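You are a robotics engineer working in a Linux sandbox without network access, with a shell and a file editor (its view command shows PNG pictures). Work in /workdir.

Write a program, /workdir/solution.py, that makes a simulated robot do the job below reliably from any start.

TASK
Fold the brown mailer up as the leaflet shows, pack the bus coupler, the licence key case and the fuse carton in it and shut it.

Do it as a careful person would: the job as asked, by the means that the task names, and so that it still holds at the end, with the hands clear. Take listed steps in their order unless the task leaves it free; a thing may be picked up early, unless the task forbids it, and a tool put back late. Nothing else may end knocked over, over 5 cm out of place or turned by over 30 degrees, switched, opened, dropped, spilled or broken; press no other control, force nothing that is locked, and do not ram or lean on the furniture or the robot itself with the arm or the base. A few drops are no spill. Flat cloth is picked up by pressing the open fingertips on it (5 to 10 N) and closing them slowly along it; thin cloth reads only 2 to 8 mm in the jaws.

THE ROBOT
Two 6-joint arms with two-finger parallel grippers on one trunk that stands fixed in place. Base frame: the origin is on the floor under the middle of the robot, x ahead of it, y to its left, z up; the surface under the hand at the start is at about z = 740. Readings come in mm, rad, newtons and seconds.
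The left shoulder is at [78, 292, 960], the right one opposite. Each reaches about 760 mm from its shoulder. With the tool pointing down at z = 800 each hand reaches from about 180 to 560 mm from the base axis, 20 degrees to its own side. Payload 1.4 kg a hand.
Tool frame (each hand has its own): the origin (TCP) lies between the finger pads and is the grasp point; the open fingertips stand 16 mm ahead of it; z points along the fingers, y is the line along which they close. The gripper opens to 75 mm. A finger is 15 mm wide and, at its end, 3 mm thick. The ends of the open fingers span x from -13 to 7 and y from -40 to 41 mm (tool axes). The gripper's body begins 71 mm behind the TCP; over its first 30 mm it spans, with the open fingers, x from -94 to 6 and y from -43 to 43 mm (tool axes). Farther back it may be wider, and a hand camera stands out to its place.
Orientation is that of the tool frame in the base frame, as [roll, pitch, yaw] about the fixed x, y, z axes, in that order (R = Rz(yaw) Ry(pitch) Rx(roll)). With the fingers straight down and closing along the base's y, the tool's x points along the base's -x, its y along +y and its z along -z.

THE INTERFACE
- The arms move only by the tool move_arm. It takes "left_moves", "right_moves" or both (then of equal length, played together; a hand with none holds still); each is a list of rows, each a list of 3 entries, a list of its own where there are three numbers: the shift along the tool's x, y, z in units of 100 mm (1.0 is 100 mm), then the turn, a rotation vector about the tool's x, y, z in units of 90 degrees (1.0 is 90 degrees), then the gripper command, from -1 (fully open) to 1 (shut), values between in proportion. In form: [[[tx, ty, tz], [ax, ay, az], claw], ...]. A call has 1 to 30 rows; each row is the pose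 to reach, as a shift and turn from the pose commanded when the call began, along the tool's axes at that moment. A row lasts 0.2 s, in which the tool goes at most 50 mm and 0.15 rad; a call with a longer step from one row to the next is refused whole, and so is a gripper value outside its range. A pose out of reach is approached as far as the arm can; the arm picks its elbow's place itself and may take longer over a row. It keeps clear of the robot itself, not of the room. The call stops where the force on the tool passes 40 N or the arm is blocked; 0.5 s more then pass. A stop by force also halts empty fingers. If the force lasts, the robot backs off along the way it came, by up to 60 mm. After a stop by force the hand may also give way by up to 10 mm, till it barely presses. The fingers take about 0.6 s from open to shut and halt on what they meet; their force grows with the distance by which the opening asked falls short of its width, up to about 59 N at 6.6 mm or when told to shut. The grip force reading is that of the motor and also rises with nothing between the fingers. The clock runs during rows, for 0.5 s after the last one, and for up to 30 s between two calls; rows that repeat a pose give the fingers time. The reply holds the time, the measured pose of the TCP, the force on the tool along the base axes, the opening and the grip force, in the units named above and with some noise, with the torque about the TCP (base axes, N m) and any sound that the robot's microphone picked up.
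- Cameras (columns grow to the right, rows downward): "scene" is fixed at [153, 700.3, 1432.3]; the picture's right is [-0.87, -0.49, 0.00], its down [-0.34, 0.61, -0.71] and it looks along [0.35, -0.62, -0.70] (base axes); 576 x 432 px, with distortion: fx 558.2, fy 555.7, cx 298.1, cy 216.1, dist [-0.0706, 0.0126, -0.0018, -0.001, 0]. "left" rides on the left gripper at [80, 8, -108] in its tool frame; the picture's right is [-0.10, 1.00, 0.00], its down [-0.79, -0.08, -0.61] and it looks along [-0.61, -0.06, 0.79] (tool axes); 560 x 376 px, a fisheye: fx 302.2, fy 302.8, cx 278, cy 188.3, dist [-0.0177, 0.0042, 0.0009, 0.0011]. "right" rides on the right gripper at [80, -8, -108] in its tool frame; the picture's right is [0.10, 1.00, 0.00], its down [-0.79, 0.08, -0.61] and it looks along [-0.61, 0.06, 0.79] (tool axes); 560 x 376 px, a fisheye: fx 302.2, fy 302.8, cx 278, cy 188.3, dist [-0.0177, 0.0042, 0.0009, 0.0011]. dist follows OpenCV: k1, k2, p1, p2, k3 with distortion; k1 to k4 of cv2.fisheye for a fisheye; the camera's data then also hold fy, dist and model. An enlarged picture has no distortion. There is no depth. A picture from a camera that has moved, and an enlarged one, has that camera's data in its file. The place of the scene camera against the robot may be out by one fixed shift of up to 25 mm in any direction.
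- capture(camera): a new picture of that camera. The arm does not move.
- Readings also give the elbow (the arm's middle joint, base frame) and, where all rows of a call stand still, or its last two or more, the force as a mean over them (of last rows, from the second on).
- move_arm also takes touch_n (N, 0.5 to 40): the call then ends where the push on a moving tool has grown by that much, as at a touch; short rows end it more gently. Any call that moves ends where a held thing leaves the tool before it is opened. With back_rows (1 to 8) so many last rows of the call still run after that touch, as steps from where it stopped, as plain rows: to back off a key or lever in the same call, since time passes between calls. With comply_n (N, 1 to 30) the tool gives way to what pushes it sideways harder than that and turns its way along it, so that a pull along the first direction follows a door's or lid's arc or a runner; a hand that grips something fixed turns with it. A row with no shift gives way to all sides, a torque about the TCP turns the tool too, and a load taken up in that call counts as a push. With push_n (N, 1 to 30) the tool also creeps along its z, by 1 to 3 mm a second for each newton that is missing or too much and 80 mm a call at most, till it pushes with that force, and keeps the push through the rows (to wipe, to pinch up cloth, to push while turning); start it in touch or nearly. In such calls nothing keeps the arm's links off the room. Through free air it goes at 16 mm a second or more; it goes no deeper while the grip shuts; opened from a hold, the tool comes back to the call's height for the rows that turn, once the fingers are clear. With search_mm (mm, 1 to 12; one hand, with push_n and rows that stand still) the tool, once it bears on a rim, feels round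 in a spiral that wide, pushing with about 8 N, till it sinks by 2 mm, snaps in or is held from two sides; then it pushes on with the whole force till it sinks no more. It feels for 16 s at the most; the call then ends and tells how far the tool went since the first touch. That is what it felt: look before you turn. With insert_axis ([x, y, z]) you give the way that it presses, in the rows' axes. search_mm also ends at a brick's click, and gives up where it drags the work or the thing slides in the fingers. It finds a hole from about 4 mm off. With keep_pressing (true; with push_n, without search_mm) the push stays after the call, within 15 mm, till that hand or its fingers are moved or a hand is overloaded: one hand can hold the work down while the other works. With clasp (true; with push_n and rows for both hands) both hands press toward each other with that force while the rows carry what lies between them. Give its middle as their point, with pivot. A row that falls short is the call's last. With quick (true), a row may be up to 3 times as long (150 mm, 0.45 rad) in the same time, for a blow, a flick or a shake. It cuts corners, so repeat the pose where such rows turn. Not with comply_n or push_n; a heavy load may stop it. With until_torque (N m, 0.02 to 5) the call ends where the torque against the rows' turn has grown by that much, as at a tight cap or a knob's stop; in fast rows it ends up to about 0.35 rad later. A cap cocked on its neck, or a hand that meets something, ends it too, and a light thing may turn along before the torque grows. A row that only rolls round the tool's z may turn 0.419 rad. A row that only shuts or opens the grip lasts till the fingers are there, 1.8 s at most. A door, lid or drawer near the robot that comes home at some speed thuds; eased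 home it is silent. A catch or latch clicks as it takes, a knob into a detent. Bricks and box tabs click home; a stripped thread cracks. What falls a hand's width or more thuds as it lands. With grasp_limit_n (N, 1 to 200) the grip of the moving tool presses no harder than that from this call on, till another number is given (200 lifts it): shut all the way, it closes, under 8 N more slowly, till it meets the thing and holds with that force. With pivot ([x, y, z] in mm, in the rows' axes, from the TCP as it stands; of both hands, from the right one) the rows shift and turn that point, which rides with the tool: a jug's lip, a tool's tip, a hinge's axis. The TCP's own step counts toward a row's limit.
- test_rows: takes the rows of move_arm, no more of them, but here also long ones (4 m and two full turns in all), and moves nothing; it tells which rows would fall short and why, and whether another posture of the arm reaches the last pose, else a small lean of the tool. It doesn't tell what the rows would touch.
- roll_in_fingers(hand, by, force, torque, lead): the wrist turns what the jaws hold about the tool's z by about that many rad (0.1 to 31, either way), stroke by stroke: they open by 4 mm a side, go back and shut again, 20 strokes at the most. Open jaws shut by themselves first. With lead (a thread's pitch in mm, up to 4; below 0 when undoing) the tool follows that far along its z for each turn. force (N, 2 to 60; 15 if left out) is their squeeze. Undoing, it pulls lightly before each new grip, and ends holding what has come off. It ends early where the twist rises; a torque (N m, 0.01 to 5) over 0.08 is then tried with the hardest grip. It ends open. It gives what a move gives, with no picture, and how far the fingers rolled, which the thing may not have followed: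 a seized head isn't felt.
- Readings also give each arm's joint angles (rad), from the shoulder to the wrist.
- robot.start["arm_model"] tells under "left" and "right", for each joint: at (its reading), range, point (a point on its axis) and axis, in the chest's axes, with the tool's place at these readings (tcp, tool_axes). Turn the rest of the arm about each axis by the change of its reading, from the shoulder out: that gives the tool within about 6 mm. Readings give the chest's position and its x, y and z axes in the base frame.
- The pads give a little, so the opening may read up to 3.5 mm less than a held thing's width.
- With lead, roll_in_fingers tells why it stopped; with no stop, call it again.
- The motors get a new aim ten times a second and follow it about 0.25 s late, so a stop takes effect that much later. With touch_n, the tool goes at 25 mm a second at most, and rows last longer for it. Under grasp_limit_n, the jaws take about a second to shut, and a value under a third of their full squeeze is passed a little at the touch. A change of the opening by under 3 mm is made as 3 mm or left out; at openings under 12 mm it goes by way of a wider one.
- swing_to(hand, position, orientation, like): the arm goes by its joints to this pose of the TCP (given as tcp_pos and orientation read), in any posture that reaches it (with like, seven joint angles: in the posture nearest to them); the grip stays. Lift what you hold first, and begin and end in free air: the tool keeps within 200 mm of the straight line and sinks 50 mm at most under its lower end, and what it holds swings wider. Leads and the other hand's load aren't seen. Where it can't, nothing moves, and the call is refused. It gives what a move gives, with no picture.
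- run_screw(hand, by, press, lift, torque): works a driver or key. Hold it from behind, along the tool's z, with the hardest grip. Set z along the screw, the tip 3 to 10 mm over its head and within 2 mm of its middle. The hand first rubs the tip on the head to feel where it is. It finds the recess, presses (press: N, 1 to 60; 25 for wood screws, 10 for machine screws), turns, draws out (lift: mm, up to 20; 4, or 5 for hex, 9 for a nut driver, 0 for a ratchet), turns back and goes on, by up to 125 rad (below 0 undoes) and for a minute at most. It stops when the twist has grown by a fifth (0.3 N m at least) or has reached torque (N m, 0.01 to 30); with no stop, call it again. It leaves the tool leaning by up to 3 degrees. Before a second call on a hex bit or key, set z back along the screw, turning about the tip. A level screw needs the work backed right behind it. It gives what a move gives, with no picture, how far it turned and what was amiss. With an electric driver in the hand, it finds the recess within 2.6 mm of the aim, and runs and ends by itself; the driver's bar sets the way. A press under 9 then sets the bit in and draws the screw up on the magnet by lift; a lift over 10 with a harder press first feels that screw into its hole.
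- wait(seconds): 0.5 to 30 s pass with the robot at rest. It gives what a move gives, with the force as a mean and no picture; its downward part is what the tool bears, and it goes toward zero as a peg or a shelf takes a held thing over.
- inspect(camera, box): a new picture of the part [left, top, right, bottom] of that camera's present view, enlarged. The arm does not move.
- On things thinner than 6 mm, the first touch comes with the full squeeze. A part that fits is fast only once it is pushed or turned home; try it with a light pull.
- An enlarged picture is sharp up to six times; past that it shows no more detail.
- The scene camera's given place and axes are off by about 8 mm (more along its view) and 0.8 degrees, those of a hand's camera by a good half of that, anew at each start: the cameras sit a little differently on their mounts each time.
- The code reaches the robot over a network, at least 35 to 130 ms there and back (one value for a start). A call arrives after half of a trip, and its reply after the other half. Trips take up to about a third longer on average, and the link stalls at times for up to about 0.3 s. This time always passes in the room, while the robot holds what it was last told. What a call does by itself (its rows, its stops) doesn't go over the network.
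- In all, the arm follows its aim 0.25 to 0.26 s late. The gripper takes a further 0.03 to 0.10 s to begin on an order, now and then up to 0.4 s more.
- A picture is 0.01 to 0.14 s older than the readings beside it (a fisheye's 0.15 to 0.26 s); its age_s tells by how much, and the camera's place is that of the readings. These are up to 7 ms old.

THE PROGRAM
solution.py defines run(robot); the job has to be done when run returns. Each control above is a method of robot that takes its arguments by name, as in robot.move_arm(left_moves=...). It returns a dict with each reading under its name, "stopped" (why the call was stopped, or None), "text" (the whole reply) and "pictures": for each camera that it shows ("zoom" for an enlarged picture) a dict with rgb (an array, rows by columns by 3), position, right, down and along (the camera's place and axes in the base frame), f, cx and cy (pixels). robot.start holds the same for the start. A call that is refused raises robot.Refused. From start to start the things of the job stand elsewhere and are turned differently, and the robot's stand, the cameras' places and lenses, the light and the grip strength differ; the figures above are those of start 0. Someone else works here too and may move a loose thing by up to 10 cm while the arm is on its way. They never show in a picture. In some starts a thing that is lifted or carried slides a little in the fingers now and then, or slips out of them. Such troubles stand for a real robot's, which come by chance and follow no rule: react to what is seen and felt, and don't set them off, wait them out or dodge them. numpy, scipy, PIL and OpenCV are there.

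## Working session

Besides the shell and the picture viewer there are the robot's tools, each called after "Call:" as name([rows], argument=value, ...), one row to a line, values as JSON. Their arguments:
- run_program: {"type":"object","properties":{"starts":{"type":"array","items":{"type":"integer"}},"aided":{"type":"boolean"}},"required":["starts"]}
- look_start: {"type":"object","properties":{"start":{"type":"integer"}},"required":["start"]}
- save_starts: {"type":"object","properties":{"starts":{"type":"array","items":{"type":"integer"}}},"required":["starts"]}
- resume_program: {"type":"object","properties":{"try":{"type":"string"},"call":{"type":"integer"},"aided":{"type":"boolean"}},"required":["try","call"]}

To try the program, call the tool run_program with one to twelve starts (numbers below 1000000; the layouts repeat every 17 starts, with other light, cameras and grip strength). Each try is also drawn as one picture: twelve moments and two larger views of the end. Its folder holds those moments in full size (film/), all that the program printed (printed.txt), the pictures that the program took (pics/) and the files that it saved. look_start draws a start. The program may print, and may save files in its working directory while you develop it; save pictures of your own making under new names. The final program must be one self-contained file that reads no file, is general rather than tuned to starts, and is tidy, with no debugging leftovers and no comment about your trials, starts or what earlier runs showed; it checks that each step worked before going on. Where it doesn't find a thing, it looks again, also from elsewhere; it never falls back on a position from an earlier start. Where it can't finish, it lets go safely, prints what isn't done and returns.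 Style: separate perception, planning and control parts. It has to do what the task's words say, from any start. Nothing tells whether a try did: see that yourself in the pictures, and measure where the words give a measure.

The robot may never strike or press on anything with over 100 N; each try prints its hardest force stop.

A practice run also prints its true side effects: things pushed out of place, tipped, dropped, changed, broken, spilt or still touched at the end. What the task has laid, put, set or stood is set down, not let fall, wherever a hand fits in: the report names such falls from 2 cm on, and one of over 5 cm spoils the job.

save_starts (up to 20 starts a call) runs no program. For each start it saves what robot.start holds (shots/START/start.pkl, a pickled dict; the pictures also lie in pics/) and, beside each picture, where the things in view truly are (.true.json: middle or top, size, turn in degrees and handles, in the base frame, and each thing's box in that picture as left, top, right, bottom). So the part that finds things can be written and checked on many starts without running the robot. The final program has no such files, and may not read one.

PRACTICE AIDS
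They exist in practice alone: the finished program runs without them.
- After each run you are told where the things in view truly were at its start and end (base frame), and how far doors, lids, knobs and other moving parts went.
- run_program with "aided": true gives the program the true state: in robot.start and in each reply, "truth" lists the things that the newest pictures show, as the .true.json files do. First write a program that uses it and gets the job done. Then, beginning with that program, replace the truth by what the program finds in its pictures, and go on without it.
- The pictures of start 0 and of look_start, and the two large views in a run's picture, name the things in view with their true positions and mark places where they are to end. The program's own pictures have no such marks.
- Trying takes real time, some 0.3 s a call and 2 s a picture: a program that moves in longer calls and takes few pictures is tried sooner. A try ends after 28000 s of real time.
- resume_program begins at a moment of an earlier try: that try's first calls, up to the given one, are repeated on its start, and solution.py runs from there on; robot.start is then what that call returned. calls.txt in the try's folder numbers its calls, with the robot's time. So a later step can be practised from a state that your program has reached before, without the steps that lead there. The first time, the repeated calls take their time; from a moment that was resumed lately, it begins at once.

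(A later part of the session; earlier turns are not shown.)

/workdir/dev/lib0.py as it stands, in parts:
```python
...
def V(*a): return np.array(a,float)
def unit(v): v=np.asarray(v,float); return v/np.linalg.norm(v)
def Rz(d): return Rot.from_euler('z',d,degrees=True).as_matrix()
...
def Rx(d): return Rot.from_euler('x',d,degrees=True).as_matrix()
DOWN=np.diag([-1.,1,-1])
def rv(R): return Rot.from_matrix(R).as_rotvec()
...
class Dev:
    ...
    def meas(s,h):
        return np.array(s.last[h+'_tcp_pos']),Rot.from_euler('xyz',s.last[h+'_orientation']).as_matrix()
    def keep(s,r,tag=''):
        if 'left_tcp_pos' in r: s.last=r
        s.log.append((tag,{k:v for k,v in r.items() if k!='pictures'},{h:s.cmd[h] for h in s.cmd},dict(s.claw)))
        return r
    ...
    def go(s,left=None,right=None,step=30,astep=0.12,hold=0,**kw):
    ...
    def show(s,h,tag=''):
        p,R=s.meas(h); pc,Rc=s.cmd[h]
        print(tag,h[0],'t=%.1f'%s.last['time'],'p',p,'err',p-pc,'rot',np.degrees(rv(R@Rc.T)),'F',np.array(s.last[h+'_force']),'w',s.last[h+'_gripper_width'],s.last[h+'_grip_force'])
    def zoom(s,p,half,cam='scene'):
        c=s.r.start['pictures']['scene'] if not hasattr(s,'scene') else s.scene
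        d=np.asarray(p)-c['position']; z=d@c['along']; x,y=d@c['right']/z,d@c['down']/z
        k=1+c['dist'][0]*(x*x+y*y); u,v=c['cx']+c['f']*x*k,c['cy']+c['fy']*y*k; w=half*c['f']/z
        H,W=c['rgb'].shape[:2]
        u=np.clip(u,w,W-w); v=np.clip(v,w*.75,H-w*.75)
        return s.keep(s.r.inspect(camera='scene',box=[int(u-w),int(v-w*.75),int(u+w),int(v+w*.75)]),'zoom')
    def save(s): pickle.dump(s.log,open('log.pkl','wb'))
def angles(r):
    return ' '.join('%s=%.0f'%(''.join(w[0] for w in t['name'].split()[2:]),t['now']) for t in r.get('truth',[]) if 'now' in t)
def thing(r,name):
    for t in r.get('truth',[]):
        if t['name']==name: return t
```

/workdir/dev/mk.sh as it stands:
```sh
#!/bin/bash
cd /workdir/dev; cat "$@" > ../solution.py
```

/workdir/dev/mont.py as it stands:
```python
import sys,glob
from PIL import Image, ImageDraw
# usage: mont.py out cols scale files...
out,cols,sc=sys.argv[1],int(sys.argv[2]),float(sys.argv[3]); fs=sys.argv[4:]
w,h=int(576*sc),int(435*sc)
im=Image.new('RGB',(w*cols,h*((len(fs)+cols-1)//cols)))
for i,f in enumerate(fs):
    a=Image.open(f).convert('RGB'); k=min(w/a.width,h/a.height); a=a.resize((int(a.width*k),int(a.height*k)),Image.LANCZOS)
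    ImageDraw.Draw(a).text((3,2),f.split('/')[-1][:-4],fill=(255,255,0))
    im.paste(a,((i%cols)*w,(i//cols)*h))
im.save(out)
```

View /workdir/tmp/a.png

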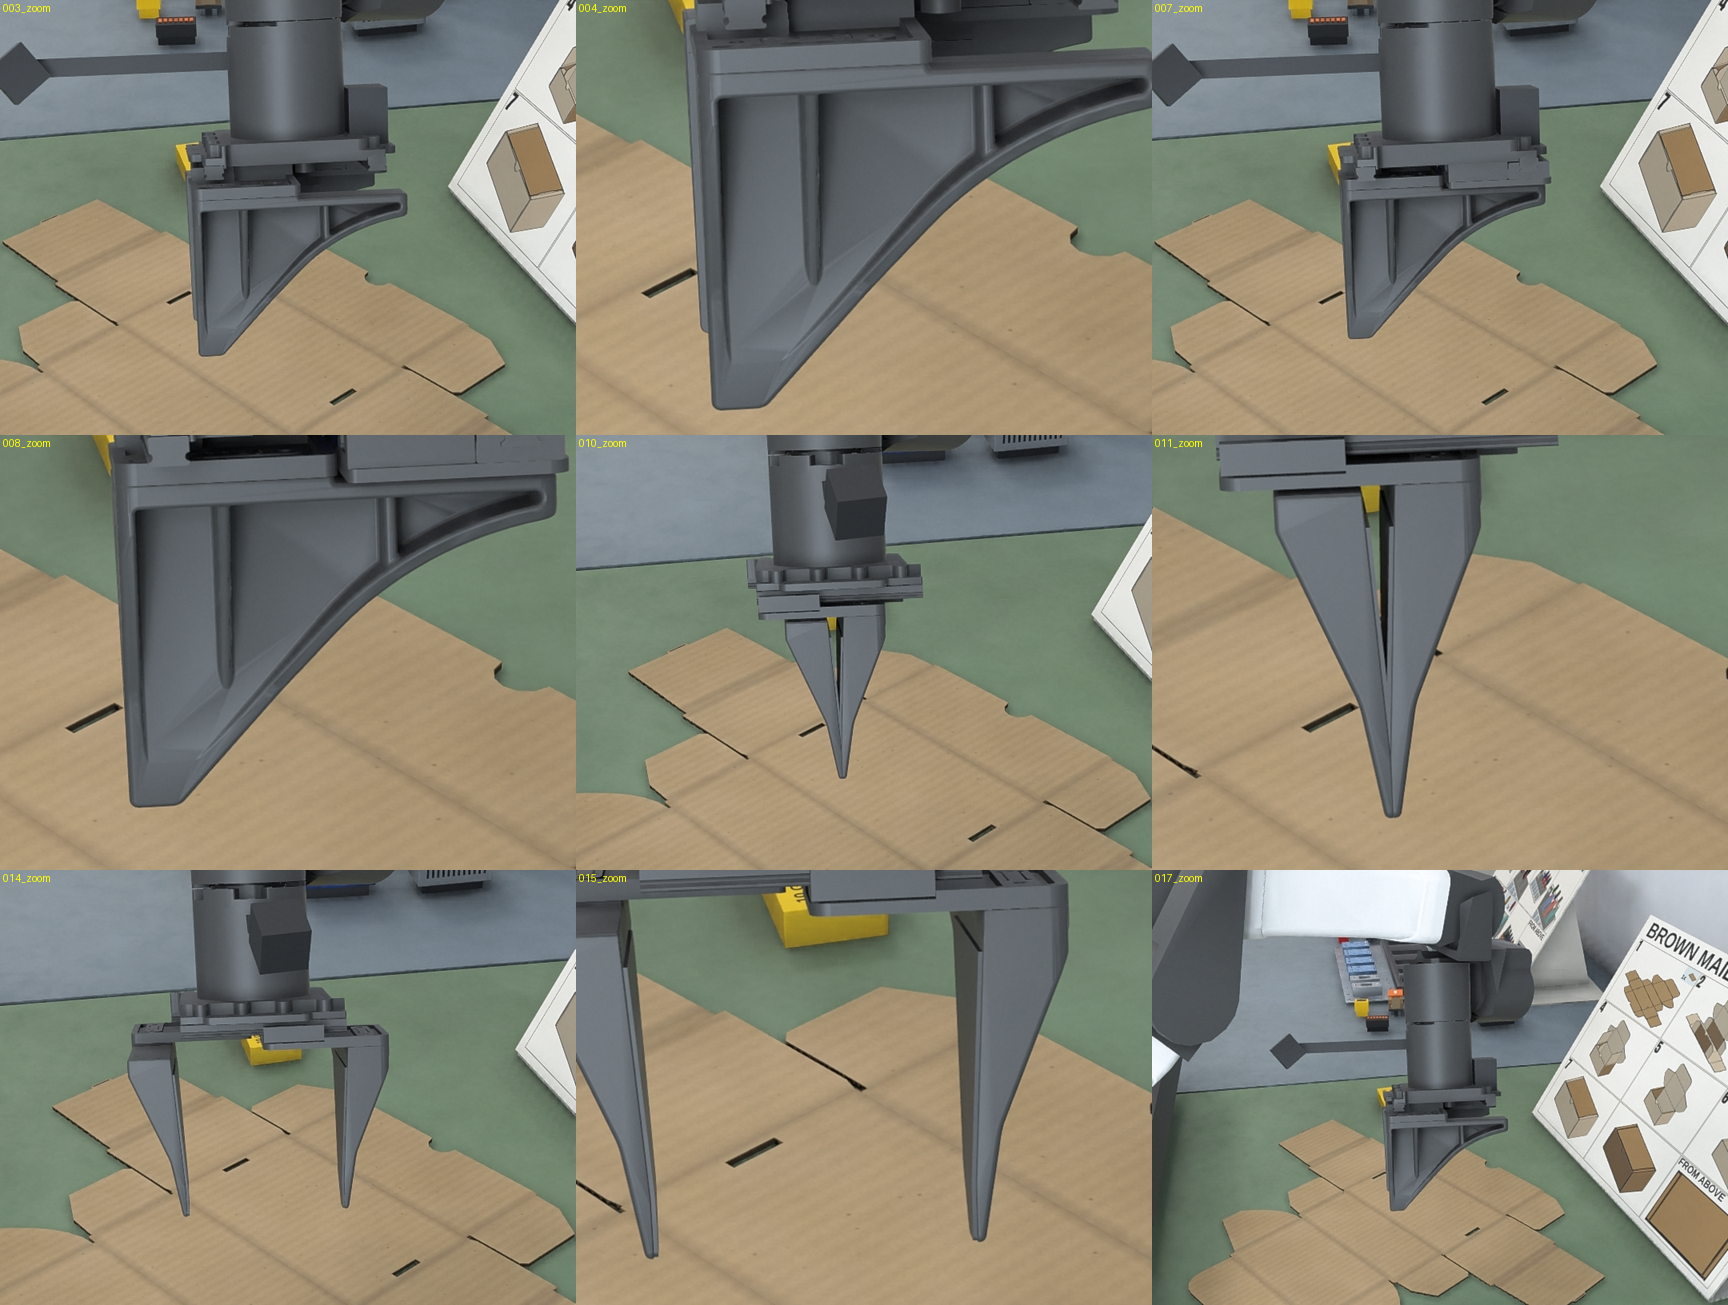

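```bash
cd /workdir/dev; cat > kin_test.py <<'E'
exec(open('lib0.py').read())
np.set_printoptions(precision=2)
for s in (0,1,5,13):
  st=pickle.load(open(f'../shots/{s}/start.pkl','rb'))
  for h in ('left','right'):
    m=st['arm_model'][h]
    idx=[0,1,3,4,5,6]
    at=np.array(m['at'])[idx]; P=np.array(m['point'])[idx]; A=np.array(m['axis'])[idx]
    # bring to reference posture
    q=np.array([0,0,np.pi/2,np.pi/2,np.pi/2,0]); T=np.eye(4); out=[]
    for i in range(6):
        out.append((T[:3,:3]@P[i]+T[:3,3],T[:3,:3]@A[i]))
        R=Rot.from_rotvec(unit(A[i])*(q[i]-at[i])).as_matrix(); X=np.eye(4); X[:3,:3]=R; X[:3,3]=P[i]-R@P[i]; T=T@X
    if s in(0,13):
        for p,a in out: print(h,p,a)
    print(s,h,'tcp',T[:3,:3]@m['tcp']+T[:3,3],(T[:3,:3]@np.array(m['tool_axes']).T).ravel())
E
python3 kin_test.py
```

```text
left [ 60.  300.  -40.9] [ 0.  0. -1.]
left [ 80.02 300.04   0.  ] [0. 1. 0.]
left [ 79.99 300.   264.  ] [0. 1. 0.]
left [325.   300.   323.99] [0. 1. 0.]
left [364.51 300.06 249.99] [ 1. -0.  0.]
left [324.97 299.99 214.69] [-0.  0.  1.]
0 left tcp [281.01 300.03  83.74] [-1.  0.  0. -0.  1. -0. -0. -0. -1.]
right [  60.  -300.   -40.9] [0. 0. 1.]
right [  79.98 -300.01    0.  ] [-0.  1.  0.]
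right [  80.   -299.96  264.02] [-0.  1.  0.]
right [ 325.02 -299.94  324.04] [-0.  1.  0.]
right [ 364.49 -299.96  250.04] [-1. -0. -0.]
right [ 324.98 -300.02  214.74] [-0.  0. -1.]
0 right tcp [ 280.99 -300.     83.73] [-1. -0. -0. -0.  1.  0.  0.  0. -1.]
1 left tcp [281.01 300.05  83.67] [-1.  0. -0.  0.  1. -0.  0. -0. -1.]
1 right tcp [ 281.03 -300.03   83.69] [-1.  0. -0.  0.  1.  0.  0.  0. -1.]
5 left tcp [281.05 299.96  83.72] [-1. -0.  0. -0.  1. -0. -0. -0. -1.]
5 right tcp [ 280.97 -300.02   83.68] [-1. -0. -0. -0.  1.  0.  0.  0. -1.]
left [ 60.  300.  -40.9] [ 0.  0. -1.]
left [ 80.   299.94   0.  ] [-0.  1.  0.]
left [ 79.96 299.92 263.99] [-0.  1.  0.]
left [324.96 300.01 324.  ] [-0.  1.  0.]
left [364.5  300.07 250.  ] [1. 0. 0.]
left [324.98 300.03 214.7 ] [-0.  0.  1.]
13 left tcp [280.97 300.05  83.74] [-1.  0.  0. -0.  1. -0. -0. -0. -1.]
right [  60.  -300.   -40.9] [0. 0. 1.]
right [  80.04 -300.     -0.  ] [0. 1. 0.]
right [  79.95 -299.96  263.95] [ 0.  1. -0.]
right [ 324.98 -299.97  324.04] [ 0.  1. -0.]
right [ 364.42 -300.02  249.99] [-1.  0.  0.]
right [ 324.98 -299.98  214.74] [-0.  0. -1.]
13 right tcp [ 281.   -299.95   83.69] [-1. -0. -0. -0.  1.  0.  0.  0. -1.]
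```

```bash
cd /workdir/dev; cat > kin.py <<'E'
SIDE={'left':1,'right':-1}
QLO=np.array([-2.583,-1.536,0.035,-1.536,0.035,-2.059]); QHI=np.array([3.019,2.059,3.054,1.536,3.107,2.059])
def rx(a): c,s=np.cos(a),np.sin(a); return np.array([[1,0,0],[0,c,-s],[0,s,c]])
def ry(a): c,s=np.cos(a),np.sin(a); return np.array([[c,0,s],[0,1,0],[-s,0,c]])
def rz(a): c,s=np.cos(a),np.sin(a); return np.array([[c,-s,0],[s,c,0],[0,0,1]])
def fk(h,q,full=False):
    s=SIDE[h]; R=rz(-s*q[0]); p2=V(60,300*s,960)+R@V(20,0,0)
    R2=R@ry(q[1]); p3=p2+R2@V(0,0,264)
    R3=R2@ry(q[2]-np.pi/2); p4=p3+R3@V(245,0,60)
    R4=R3@ry(q[3]-np.pi/2); w=p4+R4@V(0,0,-74)
    R5=R4@rx(s*(q[4]-np.pi/2)); R6=R5@rz(s*q[5])@DOWN
    p=w+R6@V(44,0,166.3)
    if full: return p,R6,[(V(60,300*s,920),R),(p2,R2),(p3,R3),(p4,R4),(w,R5)]
    return p,R6
def ik(h,p,R):
    """returns q, margin (rad; <0 when out of reach)"""
    s=SIDE[h]; w=p-R@V(44,0,166.3); d=w-V(60,300*s,960); yaw=np.arctan2(d[1],d[0])
    M=rz(-yaw)@R@DOWN
    pitch=np.arctan2(M[0,2],M[2,2]); roll=-np.arcsin(np.clip(M[1,2],-1,1)); spin=np.arctan2(M[1,0],M[1,1])
    r=np.hypot(d[0],d[1])-20+74*np.sin(pitch); z=d[2]+74*np.cos(pitch)
    L=np.hypot(r,z); l1,l2=264,np.hypot(245,60)
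    c=(L*L-l1*l1-l2*l2)/(2*l1*l2); bend=np.arccos(np.clip(c,-1,1))
    q2=np.arctan2(r,z)-np.arctan2(l2*np.sin(bend),l1+l2*np.cos(bend))
    q3=bend+np.arctan2(60,245)
    q=np.array([-s*yaw,q2,q3,pitch-q2-q3+np.pi,np.pi/2+s*roll,s*spin])
    m=min(np.min(q-QLO),np.min(QHI-q),(l1+l2-L)/100)
    return q,m
def joints(r,h): return np.array(r[h+'_joint angles'])[[0,1,3,4,5,6]]
E
cat > kin_test.py <<'E'
exec(open('lib0.py').read()); exec(open('kin.py').read())
np.set_printoptions(precision=3)
L=pickle.load(open('../runs/003_start13/log.pkl','rb'))
for tag,r,cmd,claw in L:
    if tag!='move': continue
    for h in ('left','right'):
        q=joints(r,h); p,R=fk(h,q); Rm=Rot.from_euler('xyz',r[h+'_orientation']).as_matrix()
        q2,m=ik(h,np.array(r[h+'_tcp_pos']),Rm)
        print(h,p-r[h+'_tcp_pos'],rv(R@Rm.T),q2-q,round(m,2), ik(h,*cmd[h])[0])
    print([ (k,v) for k,v in r.items() if 'reach' in k])
E
python3 kin_test.py
```

```text
left [ 0.115 -0.083 -0.113] [0.    0.    0.001] [-0.    -0.001  0.     0.    -0.    -0.001] 0.05 [-0.105  0.085  1.456  1.601  1.571 -0.105]
right [-0.166  0.002 -0.023] [-0.     0.001 -0.   ] [-0.    -0.    -0.    -0.001 -0.    -0.001] 0.31 [0.419 0.704 1.19  1.248 1.571 0.419]
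[('left hand out of reach, approached as far as the arm can', 'row 8 (row 8: joint 4 at its end (1 is at the shoulder); short by 9.0 mm and 0.0 rad)')]
left [ 0.017  0.084 -0.112] [0.001 0.    0.001] [-0.    -0.    -0.     0.    -0.001 -0.001] 0.05 [-0.105  0.085  1.456  1.601  1.571 -0.105]
right [-0.073  0.16   0.201] [-0.001  0.     0.   ] [-0.001 -0.001  0.002 -0.002 -0.001 -0.   ] 0.01 [0.572 1.289 0.24  2.022 2.016 0.79 ]
[('right hand out of reach, approached as far as the arm can', 'row 4 (row 4: joint 4 at its end (1 is at the shoulder); short by 2.0 mm and 0.052 rad)')]
left [ 0.017  0.084 -0.112] [0.001 0.    0.001] [-0.    -0.    -0.     0.    -0.001 -0.001] 0.05 [-0.105  0.085  1.456  1.601  1.571 -0.105]
right [-0.229 -0.121 -0.186] [-0.002  0.001 -0.001] [-0.    -0.001  0.001 -0.002 -0.001 -0.002] 0.01 [0.572 1.289 0.24  2.022 2.016 0.79 ]
[]
left [ 0.015 -0.083 -0.213] [0.    0.001 0.001] [-0.    -0.001  0.    -0.    -0.    -0.001] 0.05 [-0.105  0.085  1.456  1.601  1.571 -0.105]
right [-0.173  0.286  0.082] [-0.001 -0.001  0.001] [-0.001  0.    -0.     0.    -0.001 -0.001] 0.06 [ 0.687  1.231  0.455  1.912  1.968 -0.666]
[]
left [-0.085 -0.083 -0.313] [0.    0.001 0.001] [-0.    -0.001 -0.001  0.    -0.    -0.001] 0.05 [-0.105  0.085  1.456  1.601  1.571 -0.105]
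right [ 0.111  0.11  -0.021] [0.001 0.    0.   ] [ 0.    -0.     0.001 -0.     0.001  0.   ] 0.06 [ 0.687  1.231  0.455  1.912  1.968 -0.666]
[]
left [-0.22   0.116  0.156] [ 0.    -0.001  0.001] [ 0.     0.001 -0.001  0.    -0.    -0.   ] 0.05 [-0.105  0.085  1.456  1.601  1.571 -0.105]
right [ 0.156 -0.209  0.434] [-0.001 -0.001 -0.001] [ 0.     0.     0.001 -0.001 -0.001 -0.   ] 0.01 [0.572 1.289 0.24  2.022 2.016 0.79 ]
[]
```

```bash
cd /workdir/dev; cat > e2.py <<'E'
def run(robot):
    d=Dev(robot)
    m=thing(robot.start,'brown mailer'); C=V(*m['centre'][:2],740); B=Rz(m['yaw']+90)
    def P(x,y,z,R,c=1):
        Rw=B@R; p=C+B@V(x,y,z)-Rw@V(0,0,16); return (p,Rw,c)
    def st(tag):
        d.show('right',tag); m=thing(d.last,'brown mailer'); print('     ',angles(d.last),m and (m['centre'],m['yaw']))
    RL=Rx(-20)@DOWN; RR=Rx(30)@DOWN
    print(ik('left',*P(0,50,3,RL)[:2]),ik('right',*P(25,-245,3,RR)[:2]))
    d.go(left=P(0,50,60,RL),right=P(25,-250,60,RR),hold=2); d.show('left'); st('above')
    r=d.go(left=P(0,50,-20,RL),step=5,touch_n=6); print(r['text']); d.show('left')
    r=d.go(left=(d.cmd['left'][0]-V(0,0,3),),hold=3); d.show('left')
    r=d.go(right=P(25,-250,-20,RR),step=5,touch_n=3); st('touch')
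    r=d.go(right=(None,),hold=3); st('still')
    d.zoom(C+B@V(25,-235,0),70)
    for i in range(6):
        d.go(right=(d.cmd['right'][0]+B@V(0,4,0),),hold=1); st('push')
    d.zoom(C+B@V(25,-235,0),70)
    for i in range(5):
        d.go(right=(d.cmd['right'][0]+B@V(0,1.5,4),),hold=1); st('lift')
    d.zoom(C+B@V(25,-235,0),70)
    d.keep(robot.capture(camera='right'))
    d.save()
E
./mk.sh lib0.py kin.py e2.py
```

```text
(no output)
```

Call:
run_program(starts=[10], aided=true)

```text
start 10: the program ran to its end; ended at 23 s after 20 calls; force stops 0; side effects: parcel box is still touched; picture: runs/004_start10/film.png
truly, at the start (base frame, mm): brown mailer middle [407.0, 117.0, 741.0], turned -96.0 degrees; bus coupler middle [555.0, -187.0, 748.0], turned 165.0 degrees; brown mailer inside top [411.0, 117.0, 743.0], turned -96.0 degrees; licence key case middle [351.0, -192.0, 748.0], turned -108.0 degrees; fuse carton middle [566.0, 302.0, 748.0], turned -129.0 degrees; earplugs middle [302.0, -460.0, 762.0], turned -90.0 degrees; brown mailer left front ear middle [333.0, 233.0, 741.0], turned to -0.0 degrees (shut 90.0, open 0.0); brown mailer left outer wall middle [419.0, 240.0, 741.0], turned to -0.0 degrees (shut 90.0, open 0.0); brown mailer front wall middle [321.0, 126.0, 741.0], turned to 0.0 degrees (shut 90.0, open 0.0); brown mailer left wall top middle [423.0, 279.0, 741.0], turned to -0.0 degrees (shut 90.0, open 0.0); brown mailer left inner wall middle [427.0, 317.0, 741.0], turned to -0.0 degrees (shut 90.0, open 0.0); brown mailer left back ear middle [503.0, 216.0, 741.0], turned to 0.0 degrees (shut 90.0, open 0.0); folded blue t-shirt middle [495.0, -412.0, 771.0], turned -89.0 degrees; brown mailer back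 wall middle [494.0, 108.0, 741.0], turned to -0.0 degrees (shut 90.0, open 0.0); brown mailer right front ear middle [312.0, 18.0, 741.0], turned to -0.0 degrees (shut 90.0, open 0.0); folded blue t-shirt middle [498.0, -408.0, 750.0], turned -91.0 degrees
truly, at the end (base frame, mm): brown mailer middle [407.0, 117.0, 741.0], turned -96.0 degrees; bus coupler middle [555.0, -187.0, 748.0], turned 165.0 degrees; brown mailer inside top [411.0, 117.0, 743.0], turned -96.0 degrees; licence key case middle [351.0, -192.0, 748.0], turned -108.0 degrees; fuse carton middle [566.0, 302.0, 748.0], turned -129.0 degrees; brown mailer right inner wall middle [388.0, -83.0, 741.0], turned to 0.0 degrees (shut 90.0, open 0.0); brown mailer left outer wall middle [419.0, 240.0, 741.0], turned to 0.0 degrees (shut 90.0, open 0.0); brown mailer right wall top middle [391.0, -45.0, 741.0], turned to 0.0 degrees (shut 90.0, open 0.0); brown mailer left back ear middle [503.0, 216.0, 742.0], turned to 0.0 degrees (shut 90.0, open 0.0); brown mailer left front ear middle [333.0, 233.0, 741.0], turned to 0.0 degrees (shut 90.0, open 0.0); brown mailer left wall top middle [423.0, 279.0, 741.0], turned to -0.0 degrees (shut 90.0, open 0.0); brown mailer back wall middle [494.0, 108.0, 741.0], turned to -0.0 degrees (shut 90.0, open 0.0); brown mailer front wall middle [321.0, 126.0, 741.0], turned to 0.0 degrees (shut 90.0, open 0.0); brown mailer right outer wall middle [395.0, -6.0, 741.0], turned to -0.0 degrees (shut 90.0, open 0.0); brown mailer left inner wall middle [427.0, 317.0, 741.0], turned to 0.0 degrees (shut 90.0, open 0.0); brown mailer right back ear middle [482.0, 1.0, 741.0], turned to 0.0 degrees (shut 90.0, open 0.0)
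truly, parts that move: brown mailer left front ear turns from 90 (shut) to 0 (open) degrees: -0 at the start, -0 to -0 on the way, 0 at the end; brown mailer left outer wall turns from 90 (shut) to 0 (open) degrees: -0 at the start, -0 to -0 on the way, 0 at the end; brown mailer front wall turns from 90 (shut) to 0 (open) degrees: 0 at the start, 0 to 0 on the way, 0 at the end; brown mailer left wall top turns from 90 (shut) to 0 (open) degrees: -0 at the start, -0 to -0 on the way, -0 at the end; brown mailer left inner wall turns from 90 (shut) to 0 (open) degrees: -0 at the start, -0 to -0 on the way, 0 at the end; brown mailer left back ear turns from 90 (shut) to 0 (open) degrees: 0 at the start, 0 to 0 on the way, 0 at the end; brown mailer back wall turns from 90 (shut) to 0 (open) degrees: -0 at the start, -0 to -0 on the way, -0 at the end; brown mailer right front ear turns from 90 (shut) to 0 (open) degrees: -0 at the start, -0 to -0 on the way, -0 at the end
rot [ 0.   0.1 -0. ] F [ 0.2 -0.3 -0.9] w 0.0 39.2
      low=0 riw=0 lbe=0 lfe=0 lwt=-0 bw=0 fw=0 rwt=0 liw=-0 row=-0 rbe=0 ([407.0, 117.0, 741.0], -96.0)
push r t=13.3 p [ 404.2 -143.3  774.6] err [-1.5 -2.  -0.2] rot [0.  0.3 0.1] F [-0.1  0.  -0.5] w 0.0 39.6
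      low=0 riw=0 lbe=0 lfe=0 lwt=-0 bw=0 fw=0 rwt=0 liw=-0 row=-0 rbe=-0 ([407.0, 117.0, 741.0], -96.0)
push r t=14.2 p [ 404.5 -138.3  775.7] err [-1.6 -1.   0.9] rot [0.1 0.3 0.1] F [-0.5 -0.7  0.6] w 0.0 39.9
      low=0 riw=0 lbe=0 lfe=0 rwt=-0 lwt=-0 bw=-0 fw=0 row=-0 liw=-0 rbe=-0 ([407.0, 117.0, 741.0], -96.0)
push r t=15.2 p [ 406.  -134.7  776.9] err [-0.6 -1.3  2.1] rot [0.2 0.  0.1] F [-1.1 -0.3 -0.4] w 0.0 39.2
      riw=0 low=0 rwt=0 lbe=0 lfe=0 lwt=-0 bw=-0 fw=0 row=-0 liw=-0 rbe=-0 ([407.0, 117.0, 741.0], -96.0)
push r t=16.1 p [ 406.8 -131.1  777.6] err [-0.2 -1.7  2.8] rot [ 0.2 -0.   0.1] F [-0.3  0.1  1. ] w 0.0 39.6
      riw=0 low=0 rwt=0 lbe=0 lfe=0 lwt=-0 bw=-0 fw=0 row=-0 liw=-0 rbe=-0 ([407.0, 117.0, 741.0], -96.0)
push r t=17.1 p [ 407.4 -127.   777.5] err [ 0.  -1.6  2.7] rot [ 0.2 -0.   0.1] F [-1.9 -0.1  1. ] w 0.0 39.8
      riw=0 low=0 rwt=0 lbe=0 lfe=0 lwt=-0 bw=-0 fw=0 row=-0 liw=0 rbe=-0 ([407.0, 117.0, 741.0], -96.0)
push r t=18.1 p [ 407.1 -122.2  777.7] err [-0.7 -0.8  2.9] rot [0.2 0.  0.1] F [-0.5  0.2  0.7] w 0.0 40.0
      riw=0 low=0 rwt=0 lbe=0 lfe=0 lwt=-0 bw=-0 fw=0 row=-0 liw=0 rbe=-0 ([407.0, 117.0, 741.0], -96.0)
lift r t=19.1 p [ 406.2 -120.2  778.4] err [-1.8 -0.3 -0.4] rot [0.1 0.3 0.1] F [-0.1  0.2 -0.7] w 0.0 40.3
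      riw=0 low=0 rwt=0 lbe=0 lfe=0 lwt=-0 bw=-0 fw=0 row=-0 liw=0 rbe=0 ([407.0, 117.0, 741.0], -96.0)
lift r t=20.0 p [ 406.1 -119.4  781.8] err [-2. -1. -1.] rot [0.2 0.4 0.1] F [ 1.2 -0.5 -1.8] w 0.0 39.6
      riw=0 low=0 rwt=0 lbe=0 lfe=0 lwt=-0 bw=-0 fw=0 row=-0 liw=0 rbe=0 ([407.0, 117.0, 741.0], -96.0)
lift r t=21.0 p [ 406.5 -117.2  785.6] err [-1.8 -0.2 -1.2] rot [0.3 0.3 0.1] F [-1.3 -0.8  0. ] w 0.0 39.3
      riw=0 low=0 rwt=0 lbe=0 lfe=0 lwt=-0 bw=-0 fw=0 row=-0 liw=0 rbe=0 ([407.0, 117.0, 741.0], -96.0)
lift r t=21.9 p [ 406.6 -115.7  790.1] err [-1.8 -0.2 -0.7] rot [0.3 0.3 0.1] F [ 2.8  0.4 -0.6] w 0.0 39.8
      riw=0 low=0 rwt=0 lbe=0 lfe=0 lwt=-0 bw=-0 fw=0 row=-0 liw=0 rbe=0 ([407.0, 117.0, 741.0], -96.0)
lift r t=22.9 p [ 406.7 -114.4  793.6] err [-1.9 -0.4 -1.2] rot [0.3 0.3 0.1] F [-0.4 -0.6  0.1] w 0.0 39.6
      riw=0 low=0 rwt=0 lbe=0 lfe=0 lwt=-0 bw=-0 fw=0 row=-0 liw=0 rbe=0 ([407.0, 117.0, 741.0], -96.0)
```

```bash
cd /workdir; head -42 runs/004_start10/printed.txt | cut -c1-220
```

```text
(array([0.2, 0.8, 1.7, 0.6, 1.2, 0.1]), np.float64(0.9014227196862605)) (array([0.2, 0.7, 1.9, 0.4, 1.1, 0.3]), np.float64(1.0378907783102025))
 l t=3.4 p [410.7 171.6 815.9] err [-2.1 -0.6  0.9] rot [ 0.3 -0.  -0.1] F [-1.8 -0.5 -0.3] w 0.0 41.2
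above r t=3.4 p [ 404.8 -145.4  815.9] err [-0.1 -3.2  2. ] rot [-0.2 -0.1 -0.2] F [0.1 0.1 1.7] w 0.0 39.5
      riw=-0 low=-0 lfe=-0 lbe=0 fw=0 rwt=-0 lwt=-0 bw=-0 row=-0 liw=-0 rbe=0 ([407.0, 117.0, 741.0], -96.0)
STOP stopped in row 15 (left hand): the force on the tool changed by as much as was asked; the commanded pose now lies on the row's line, as far along as the tool got
time: 6.9
left_tcp_pos: [413.4, 171.8, 760.0]
left_orientation: [-2.795, 0.002, 3.039]
left_force: [3.1, -1.0, -1.2]
left_moment: [0.0, 0.07, 0.02]
left_gripper_width: 0.0
left_grip_force: 41.6
left_joint angles: [0.187, 0.794, 0.0, 1.677, 0.639, 1.223, 0.087]
left_elbow: [265.0, 261.1, 1145.0]
right_tcp_pos: [405.0, -145.8, 816.0]
right_orientation: [2.623, 0.002, 3.033]
right_force: [0.1, 0.3, -0.2]
right_moment: [0.01, 0.01, -0.03]
right_gripper_width: 0.0
right_grip_force: 39.3
right_joint angles: [0.176, 0.592, 0.0, 1.834, 0.555, 1.075, 0.325]
right_elbow: [225.2, -271.0, 1179.0]
left joints allow a turn about the tool's z of: [2.269, -1.92]
chest position: [-0.0, 0.1, 960.1]
chest axes: [[1.0, 0.0, 0.0], [0.0, 1.0, 0.0], [0.0, 0.0, 1.0]]
stopped in row 15 (left hand): the force on the tool changed by as much as was asked; the commanded pose now lies on the row's line, as far along as the tool got
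 l t=6.9 p [413.4 171.8 760. ] err [0. 0. 0.] rot [0. 0. 0.] F [ 3.1 -1.  -1.2] w 0.0 41.6
 l t=8.2 p [413.5 172.  759. ] err [0.1 0.2 2. ] rot [-0.2  0.  -0.1] F [0.2 0.1 1.7] w 0.0 41.2
STOP stopped in row 10 (right hand): the force on the tool changed by as much as was asked; the commanded pose now lies on the row's line, as far along as the tool got
touch r t=10.9 p [ 405.3 -145.3  774.8] err [0. 0. 0.] rot [0. 0. 0.] F [ 3.6  0.5 -2.5] w 0.0 39.5
      low=0 riw=0 lbe=0 lfe=0 lwt=-0 bw=0 fw=0 rwt=-0 liw=-0 row=-0 rbe=0 ([407.0, 117.0, 741.0], -96.0)
still r t=12.2 p [ 405.1 -145.8  774.5] err [-0.2 -0.5 -0.3] rot [ 0.   0.1 -0. ] F [ 0.2 -0.3 -0.9] w 0.0 39.2
      low=0 riw=0 lbe=0 lfe=0 lwt=-0 bw=0 fw=0 rwt=0 liw=-0 row=-0 rbe=0 ([407.0, 117.0, 741.0], -96.0)
push r t=13.3 p [ 404.2 -143.3  774.6] err [-1.5 -2.  -0.2] rot [0.  0.3 0.1] F [-0.1  0.  -0.5] w 0.0 39.6
      low=0 riw=0 lbe=0 lfe=0 lwt=-0 bw=0 fw=0 rwt=0 liw=-0 row=-0 rbe=-0 ([407.0, 117.0, 741.0], -96.0)
push r t=14.2 p [ 404.5 -138.3  775.7] err [-1.6 -1.   0.9] rot [0.1 0.3 0.1] F [-0.5 -0.7  0.6] w 0.0 39.9
      low=0 riw=0 lbe=0 lfe=0 rwt=-0 lwt=-0 bw=-0 fw=0 row=-0 liw=-0 rbe=-0 ([407.0, 117.0, 741.0], -96.0)
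push r t=15.2 p [ 406.  -134.7  776.9] err [-0.6 -1.3  2.1] rot [0.2 0.  0.1] F [-1.1 -0.3 -0.4] w 0.0 39.2
      riw=0 low=0 rwt=0 lbe=0 lfe=0 lwt=-0 bw=-0 fw=0 row=-0 liw=-0 rbe=-0 ([407.0, 117.0, 741.0], -96.0)
push r t=16.1 p [ 406.8 -131.1  777.6] err [-0.2 -1.7  2.8] rot [ 0.2 -0.   0.1] F [-0.3  0.1  1. ] w 0.0 39.6
      riw=0 low=0 rwt=0 lbe=0 lfe=0 lwt=-0 bw=-0 fw=0 row=-0 liw=-0 rbe=-0 ([407.0, 117.0, 741.0], -96.0)
push r t=17.1 p [ 407.4 -127.   777.5] err [ 0.  -1.6  2.7] rot [ 0.2 -0.   0.1] F [-1.9 -0.1  1. ] w 0.0 39.8
```

```bash
cd /workdir/dev; cat >> lib0.py <<'E'
import builtins
_out=open('out.txt','w')
def print(*a,**k): builtins.print(*a,**k,file=_out,flush=True)
E
cat > e2.py <<'E'
def run(robot):
    d=Dev(robot)
    m=thing(robot.start,'brown mailer'); C=V(*m['centre'][:2],740); B=Rz(m['yaw']+90)
    def P(x,y,z,R,c=1):
        Rw=B@R; p=C+B@V(x,y,z)-Rw@V(0,0,16); return (p,Rw,c)
    def st(tag,h='right'):
        p,R=d.meas(h); pc,Rc=d.cmd[h]; t=B.T@(p+R@V(0,0,16)-C); tc=B.T@(pc+Rc@V(0,0,16)-C)
        m=thing(d.last,'brown mailer'); a=' '.join(w for w in angles(d.last).split() if not w.endswith(('=0','=-0')))
        print(tag,h[0],'cmd',tc,'tip',t,'F',B.T@d.last[h+'_force'],a,m and (m['centre'],m['yaw']))
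    RL=Rx(-20)@DOWN; RR=Rx(30)@DOWN
    d.go(left=P(0,50,30,RL),right=P(25,-250,30,RR),hold=2)
    for z in (12,8,4,0,-4,-8,-12):
        d.go(left=P(0,50,z,RL),right=P(25,-250,max(z,-8),RR),step=4,hold=2); st('down','left'); st('down')
    d.zoom(C+B@V(25,-235,0),70)
    for i in range(6):
        d.go(right=(d.cmd['right'][0]+B@V(0,4,0),),hold=1); st('push')
    d.zoom(C+B@V(25,-235,0),70)
    for i in range(7):
        d.go(right=(d.cmd['right'][0]+B@V(0,1.,4),),hold=1); st('lift')
    d.zoom(C+B@V(25,-235,0),70)
    d.keep(robot.capture(camera='right'))
    d.save()
E
./mk.sh lib0.py kin.py e2.py
```

```text
(no output)
```

Call:
run_program(starts=[10], aided=true)

```text
start 10: the program ran to its end; ended at 25 s after 25 calls; force stops 0; side effects: parcel box is still touched; picture: runs/005_start10/film.png
truly, at the start (base frame, mm): brown mailer middle [407.0, 117.0, 741.0], turned -96.0 degrees; bus coupler middle [555.0, -187.0, 748.0], turned 165.0 degrees; brown mailer inside top [411.0, 117.0, 743.0], turned -96.0 degrees; licence key case middle [351.0, -192.0, 748.0], turned -108.0 degrees; fuse carton middle [566.0, 302.0, 748.0], turned -129.0 degrees; earplugs middle [302.0, -460.0, 762.0], turned -90.0 degrees; brown mailer left front ear middle [333.0, 233.0, 741.0], turned to -0.0 degrees (shut 90.0, open 0.0); brown mailer left outer wall middle [419.0, 240.0, 741.0], turned to -0.0 degrees (shut 90.0, open 0.0); brown mailer front wall middle [321.0, 126.0, 741.0], turned to 0.0 degrees (shut 90.0, open 0.0); brown mailer left wall top middle [423.0, 279.0, 741.0], turned to -0.0 degrees (shut 90.0, open 0.0); brown mailer left inner wall middle [427.0, 317.0, 741.0], turned to -0.0 degrees (shut 90.0, open 0.0);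 brown mailer left back ear middle [503.0, 216.0, 741.0], turned to 0.0 degrees (shut 90.0, open 0.0); folded blue t-shirt middle [495.0, -412.0, 771.0], turned -89.0 degrees; brown mailer back wall middle [494.0, 108.0, 741.0], turned to -0.0 degrees (shut 90.0, open 0.0); brown mailer right front ear middle [312.0, 18.0, 741.0], turned to -0.0 degrees (shut 90.0, open 0.0); folded blue t-shirt middle [498.0, -408.0, 750.0], turned -91.0 degrees
truly, at the end (base frame, mm): brown mailer middle [407.0, 117.0, 741.0], turned -96.0 degrees; bus coupler middle [555.0, -187.0, 748.0], turned 165.0 degrees; brown mailer inside top [411.0, 117.0, 743.0], turned -96.0 degrees; licence key case middle [351.0, -192.0, 748.0], turned -108.0 degrees; fuse carton middle [566.0, 302.0, 748.0], turned -129.0 degrees; brown mailer right inner wall middle [388.0, -83.0, 742.0], turned to -0.0 degrees (shut 90.0, open 0.0); brown mailer left outer wall middle [419.0, 240.0, 741.0], turned to 0.0 degrees (shut 90.0, open 0.0); brown mailer right wall top middle [391.0, -45.0, 742.0], turned to -0.0 degrees (shut 90.0, open 0.0); brown mailer left back ear middle [503.0, 216.0, 741.0], turned to 0.0 degrees (shut 90.0, open 0.0); brown mailer left front ear middle [333.0, 233.0, 742.0], turned to 0.0 degrees (shut 90.0, open 0.0); brown mailer left wall top middle [423.0, 279.0, 742.0], turned to -0.0 degrees (shut 90.0, open 0.0); brown mailer back wall middle [494.0, 108.0, 741.0], turned to 0.0 degrees (shut 90.0, open 0.0); brown mailer front wall middle [321.0, 126.0, 742.0], turned to 0.0 degrees (shut 90.0, open 0.0); brown mailer right outer wall middle [395.0, -6.0, 742.0], turned to 0.0 degrees (shut 90.0, open 0.0); brown mailer right back ear middle [482.0, 1.0, 742.0],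 turned to 0.0 degrees (shut 90.0, open 0.0); brown mailer left inner wall middle [427.0, 317.0, 742.0], turned to -0.0 degrees (shut 90.0, open 0.0)
truly, parts that move: brown mailer left front ear turns from 90 (shut) to 0 (open) degrees: -0 at the start, -0 to -0 on the way, 0 at the end; brown mailer left outer wall turns from 90 (shut) to 0 (open) degrees: -0 at the start, -0 to -0 on the way, 0 at the end; brown mailer front wall turns from 90 (shut) to 0 (open) degrees: 0 at the start, 0 to 0 on the way, 0 at the end; brown mailer left wall top turns from 90 (shut) to 0 (open) degrees: -0 at the start, -0 to -0 on the way, -0 at the end; brown mailer left inner wall turns from 90 (shut) to 0 (open) degrees: -0 at the start, -0 to -0 on the way, -0 at the end; brown mailer left back ear turns from 90 (shut) to 0 (open) degrees: 0 at the start, 0 to 0 on the way, 0 at the end; brown mailer back wall turns from 90 (shut) to 0 (open) degrees: -0 at the start, -0 to -0 on the way, 0 at the end; brown mailer right front ear turns from 90 (shut) to 0 (open) degrees: -0 at the start, -0 to -0 on the way, -0 at the end
```

```bash
cd /workdir; R=$(ls -d runs/* | tail -1); cat $R/out.txt; python3 dev/mont.py tmp/a.png 2 1 $(ls $R/pics/*.png | tail -4)
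```

```text
down l cmd [-0. 50. 12.] tip [ 1.  49.7 14.2] F [ 0.  -0.4 -0.1]  ([407.0, 117.0, 741.0], -96.0)
down r cmd [  25. -250.   12.] tip [  26.5 -251.5   13.5] F [-0.6  0.5  1.3]  ([407.0, 117.0, 741.0], -96.0)
down l cmd [-0. 50.  8.] tip [ 0.4 49.8 10. ] F [-1.3  0.1  1.5]  ([407.0, 117.0, 741.0], -96.0)
down r cmd [  25. -250.    8.] tip [  26.9 -251.3    9.2] F [-0.5 -0.1  1. ]  ([407.0, 117.0, 741.0], -96.0)
down l cmd [-0. 50.  4.] tip [ 1.  50.   6.8] F [-1.1 -0.1  0.7]  ([407.0, 117.0, 741.0], -96.0)
down r cmd [  25. -250.    4.] tip [  26.6 -251.6    4.7] F [-0.2  0.3 -0.1]  ([407.0, 117.0, 741.0], -96.0)
down l cmd [-0. 50.  0.] tip [ 1.  50.1  4.2] F [-1.   0.3  1.3]  ([407.0, 117.0, 741.0], -96.0)
down r cmd [  25. -250.    0.] tip [  26.6 -251.2    2.6] F [-0.2 -0.5  1.3]  ([407.0, 117.0, 741.0], -96.0)
down l cmd [-0. 50. -4.] tip [ 1.3 49.6  3.1] F [-1.4  0.8  3.5]  ([407.0, 117.0, 741.0], -96.0)
down r cmd [  25. -250.   -4.] tip [  26.6 -251.1    2.3] F [-0.7 -1.9  3.4]  ([407.0, 117.0, 741.0], -96.0)
down l cmd [-0. 50. -8.] tip [ 1.3 49.6  2.8] F [-2.5  0.8  5.7]  ([407.0, 117.0, 741.0], -96.0)
down r cmd [  25. -250.   -8.] tip [  26.5 -251.3    2. ] F [-3.  -2.   5.1]  ([407.0, 117.0, 741.0], -96.0)
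down l cmd [ -0.  50. -12.] tip [ 1.4 49.9  2.6] F [-1.9  0.6  5.9]  ([407.0, 117.0, 741.0], -96.0)
down r cmd [  25. -250.   -8.] tip [  26.5 -251.3    2. ] F [-2.8 -2.3  5.3]  ([407.0, 117.0, 741.0], -96.0)
push r cmd [  25. -246.   -8.] tip [  26.4 -250.8    2. ] F [-3.1 -3.5  5.8]  ([407.0, 117.0, 741.0], -96.0)
push r cmd [  25. -242.   -8.] tip [  26.3 -249.9    2.3] F [-2.  -4.1  5.6]  ([407.0, 117.0, 741.0], -96.0)
push r cmd [  25. -238.   -8.] tip [  26.3 -249.     2.1] F [-0.9 -6.   8. ]  ([407.0, 117.0, 741.0], -96.0)
push r cmd [  25. -234.   -8.] tip [  27.6 -238.4    2.3] F [-2.2 -2.5  5.2]  ([407.0, 117.0, 741.0], -96.0)
push r cmd [  25. -230.   -8.] tip [  28.  -235.2    2.3] F [-2.9 -4.1  7. ]  ([407.0, 117.0, 741.0], -96.0)
push r cmd [  25. -226.   -8.] tip [  27.9 -234.4    2.3] F [-2.5 -5.1  7.3]  ([407.0, 117.0, 741.0], -96.0)
lift r cmd [  25. -225.   -4.] tip [  27.9 -232.3    2.7] F [-0.4 -3.1  3.7]  ([407.0, 117.0, 741.0], -96.0)
lift r cmd [  25. -224.    0.] tip [  27.9 -232.2    2.8] F [-0.8 -4.9  2.9]  ([407.0, 117.0, 741.0], -96.0)
lift r cmd [  25. -223.    4.] tip [  27.6 -232.3    3.4] F [-0.4 -3.8  0.7]  ([407.0, 117.0, 741.0], -96.0)
lift r cmd [  25. -222.    8.] tip [  26.  -232.1    3.4] F [ 0.4 -2.2 -1.2]  ([407.0, 117.0, 741.0], -96.0)
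lift r cmd [  25. -221.   12.] tip [  22.3 -228.3    6.7] F [-3.2 -1.1  0.4]  ([407.0, 117.0, 741.0], -96.0)
lift r cmd [  25. -220.   16.] tip [  23.8 -223.5   12.1] F [ 0.2 -1.  -0.3]  ([407.0, 117.0, 741.0], -96.0)
lift r cmd [  25. -219.   20.] tip [  24.6 -222.2   15.7] F [-0.7 -0.5  0. ]  ([407.0, 117.0, 741.0], -96.0)
```

View /workdir/tmp/a.png

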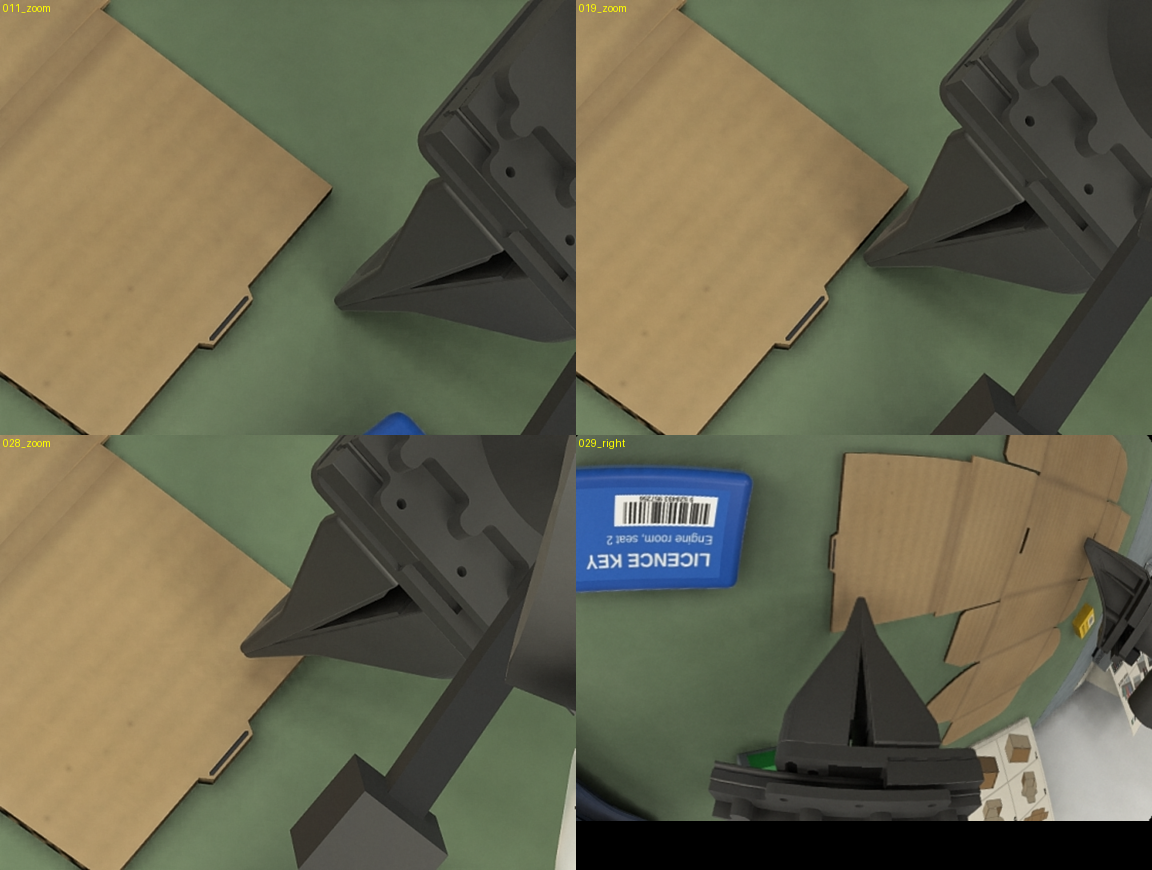

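```bash
cd /workdir/dev; cat > box0.py <<'E'
class Bx(Dev):
    def setup(s,r=None):
        m=thing(r or s.last,'brown mailer'); s.C=V(*m['centre'][:2],740); s.B=Rz(m['yaw']+90)
        s.off={'left':V(0,0,16),'right':V(0,0,16)}
    def P(s,h,x,y,z,R,c=1,f=0):
        """f=+-1: the point is the tip of that finger's pad"""
        s.off[h]=V(0,f*37.5*(1-c)/2,16)
        Rw=s.B@R; return (s.C+s.B@V(x,y,z)-Rw@s.off[h],Rw,c)
    def L(s,*a,**k): return s.P('left',*a,**k)
    def R(s,*a,**k): return s.P('right',*a,**k)
    def tip(s,h):
        p,R=s.meas(h); return s.B.T@(p+R@s.off[h]-s.C)
    def st(s,tag,h='right'):
        pc,Rc=s.cmd[h]; tc=s.B.T@(pc+Rc@s.off[h]-s.C)
        m=thing(s.last,'brown mailer'); a=' '.join(w for w in angles(s.last).split() if not w.endswith(('=0','=-0')))
        mm=m and '%s %.0f'%(s.B.T@(V(*m['centre'])-s.C),m['yaw']) +(' tilt %s'%m['tilt'] if m['tilt'] else '')
        print(tag,h[0],tc,s.tip(h),'F',s.B.T@s.last[h+'_force'],a,'|',mm)
    def Z(s,x,y,z,half): return s.zoom(s.C+s.B@V(x,y,z),half)
    def ang(s,name):
        t=thing(s.last,'brown mailer '+name); return t['now'] if t else np.nan
E
cat > e3.py <<'E'
def run(robot):
    d=Bx(robot); d.setup()
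    RL=Rx(-20)@DOWN
    d.go(left=d.L(0,50,30,RL),right=d.R(25,-250,50,DOWN,-1,-1),hold=2)
    d.go(left=d.L(0,50,-20,RL),step=8)
    for tilt,push in ((15,14),(30,14),(45,14),(60,14)):
        RR=Rx(tilt)@DOWN; print('tilt',tilt,ik('right',*d.R(25,-245,0,RR,-1,-1)[:2]))
        d.go(right=d.R(25,-245,25,RR,-1,-1))
        d.go(right=d.R(25,-245,-3,RR,-1,-1),step=8,hold=1); d.st('down')
        d.go(right=d.R(25,-235+push,-3,RR,-1,-1),step=4,hold=1); d.st('push')
        d.Z(25,-235,0,70)
        for z in (2,6,10,15,22):
            d.go(right=d.R(25,-235+push,z,RR,-1,-1),step=4,hold=1); d.st('lift')
        d.Z(25,-235,0,70)
        if abs(d.ang('right inner wall'))+abs(d.ang('right outer wall'))>3: 
            d.go(right=d.R(25,-255,22,RR,-1,-1),step=8,hold=1); d.st('away')
    d.save()
E
./mk.sh lib0.py kin.py box0.py e3.py
```

```text
(no output)
```

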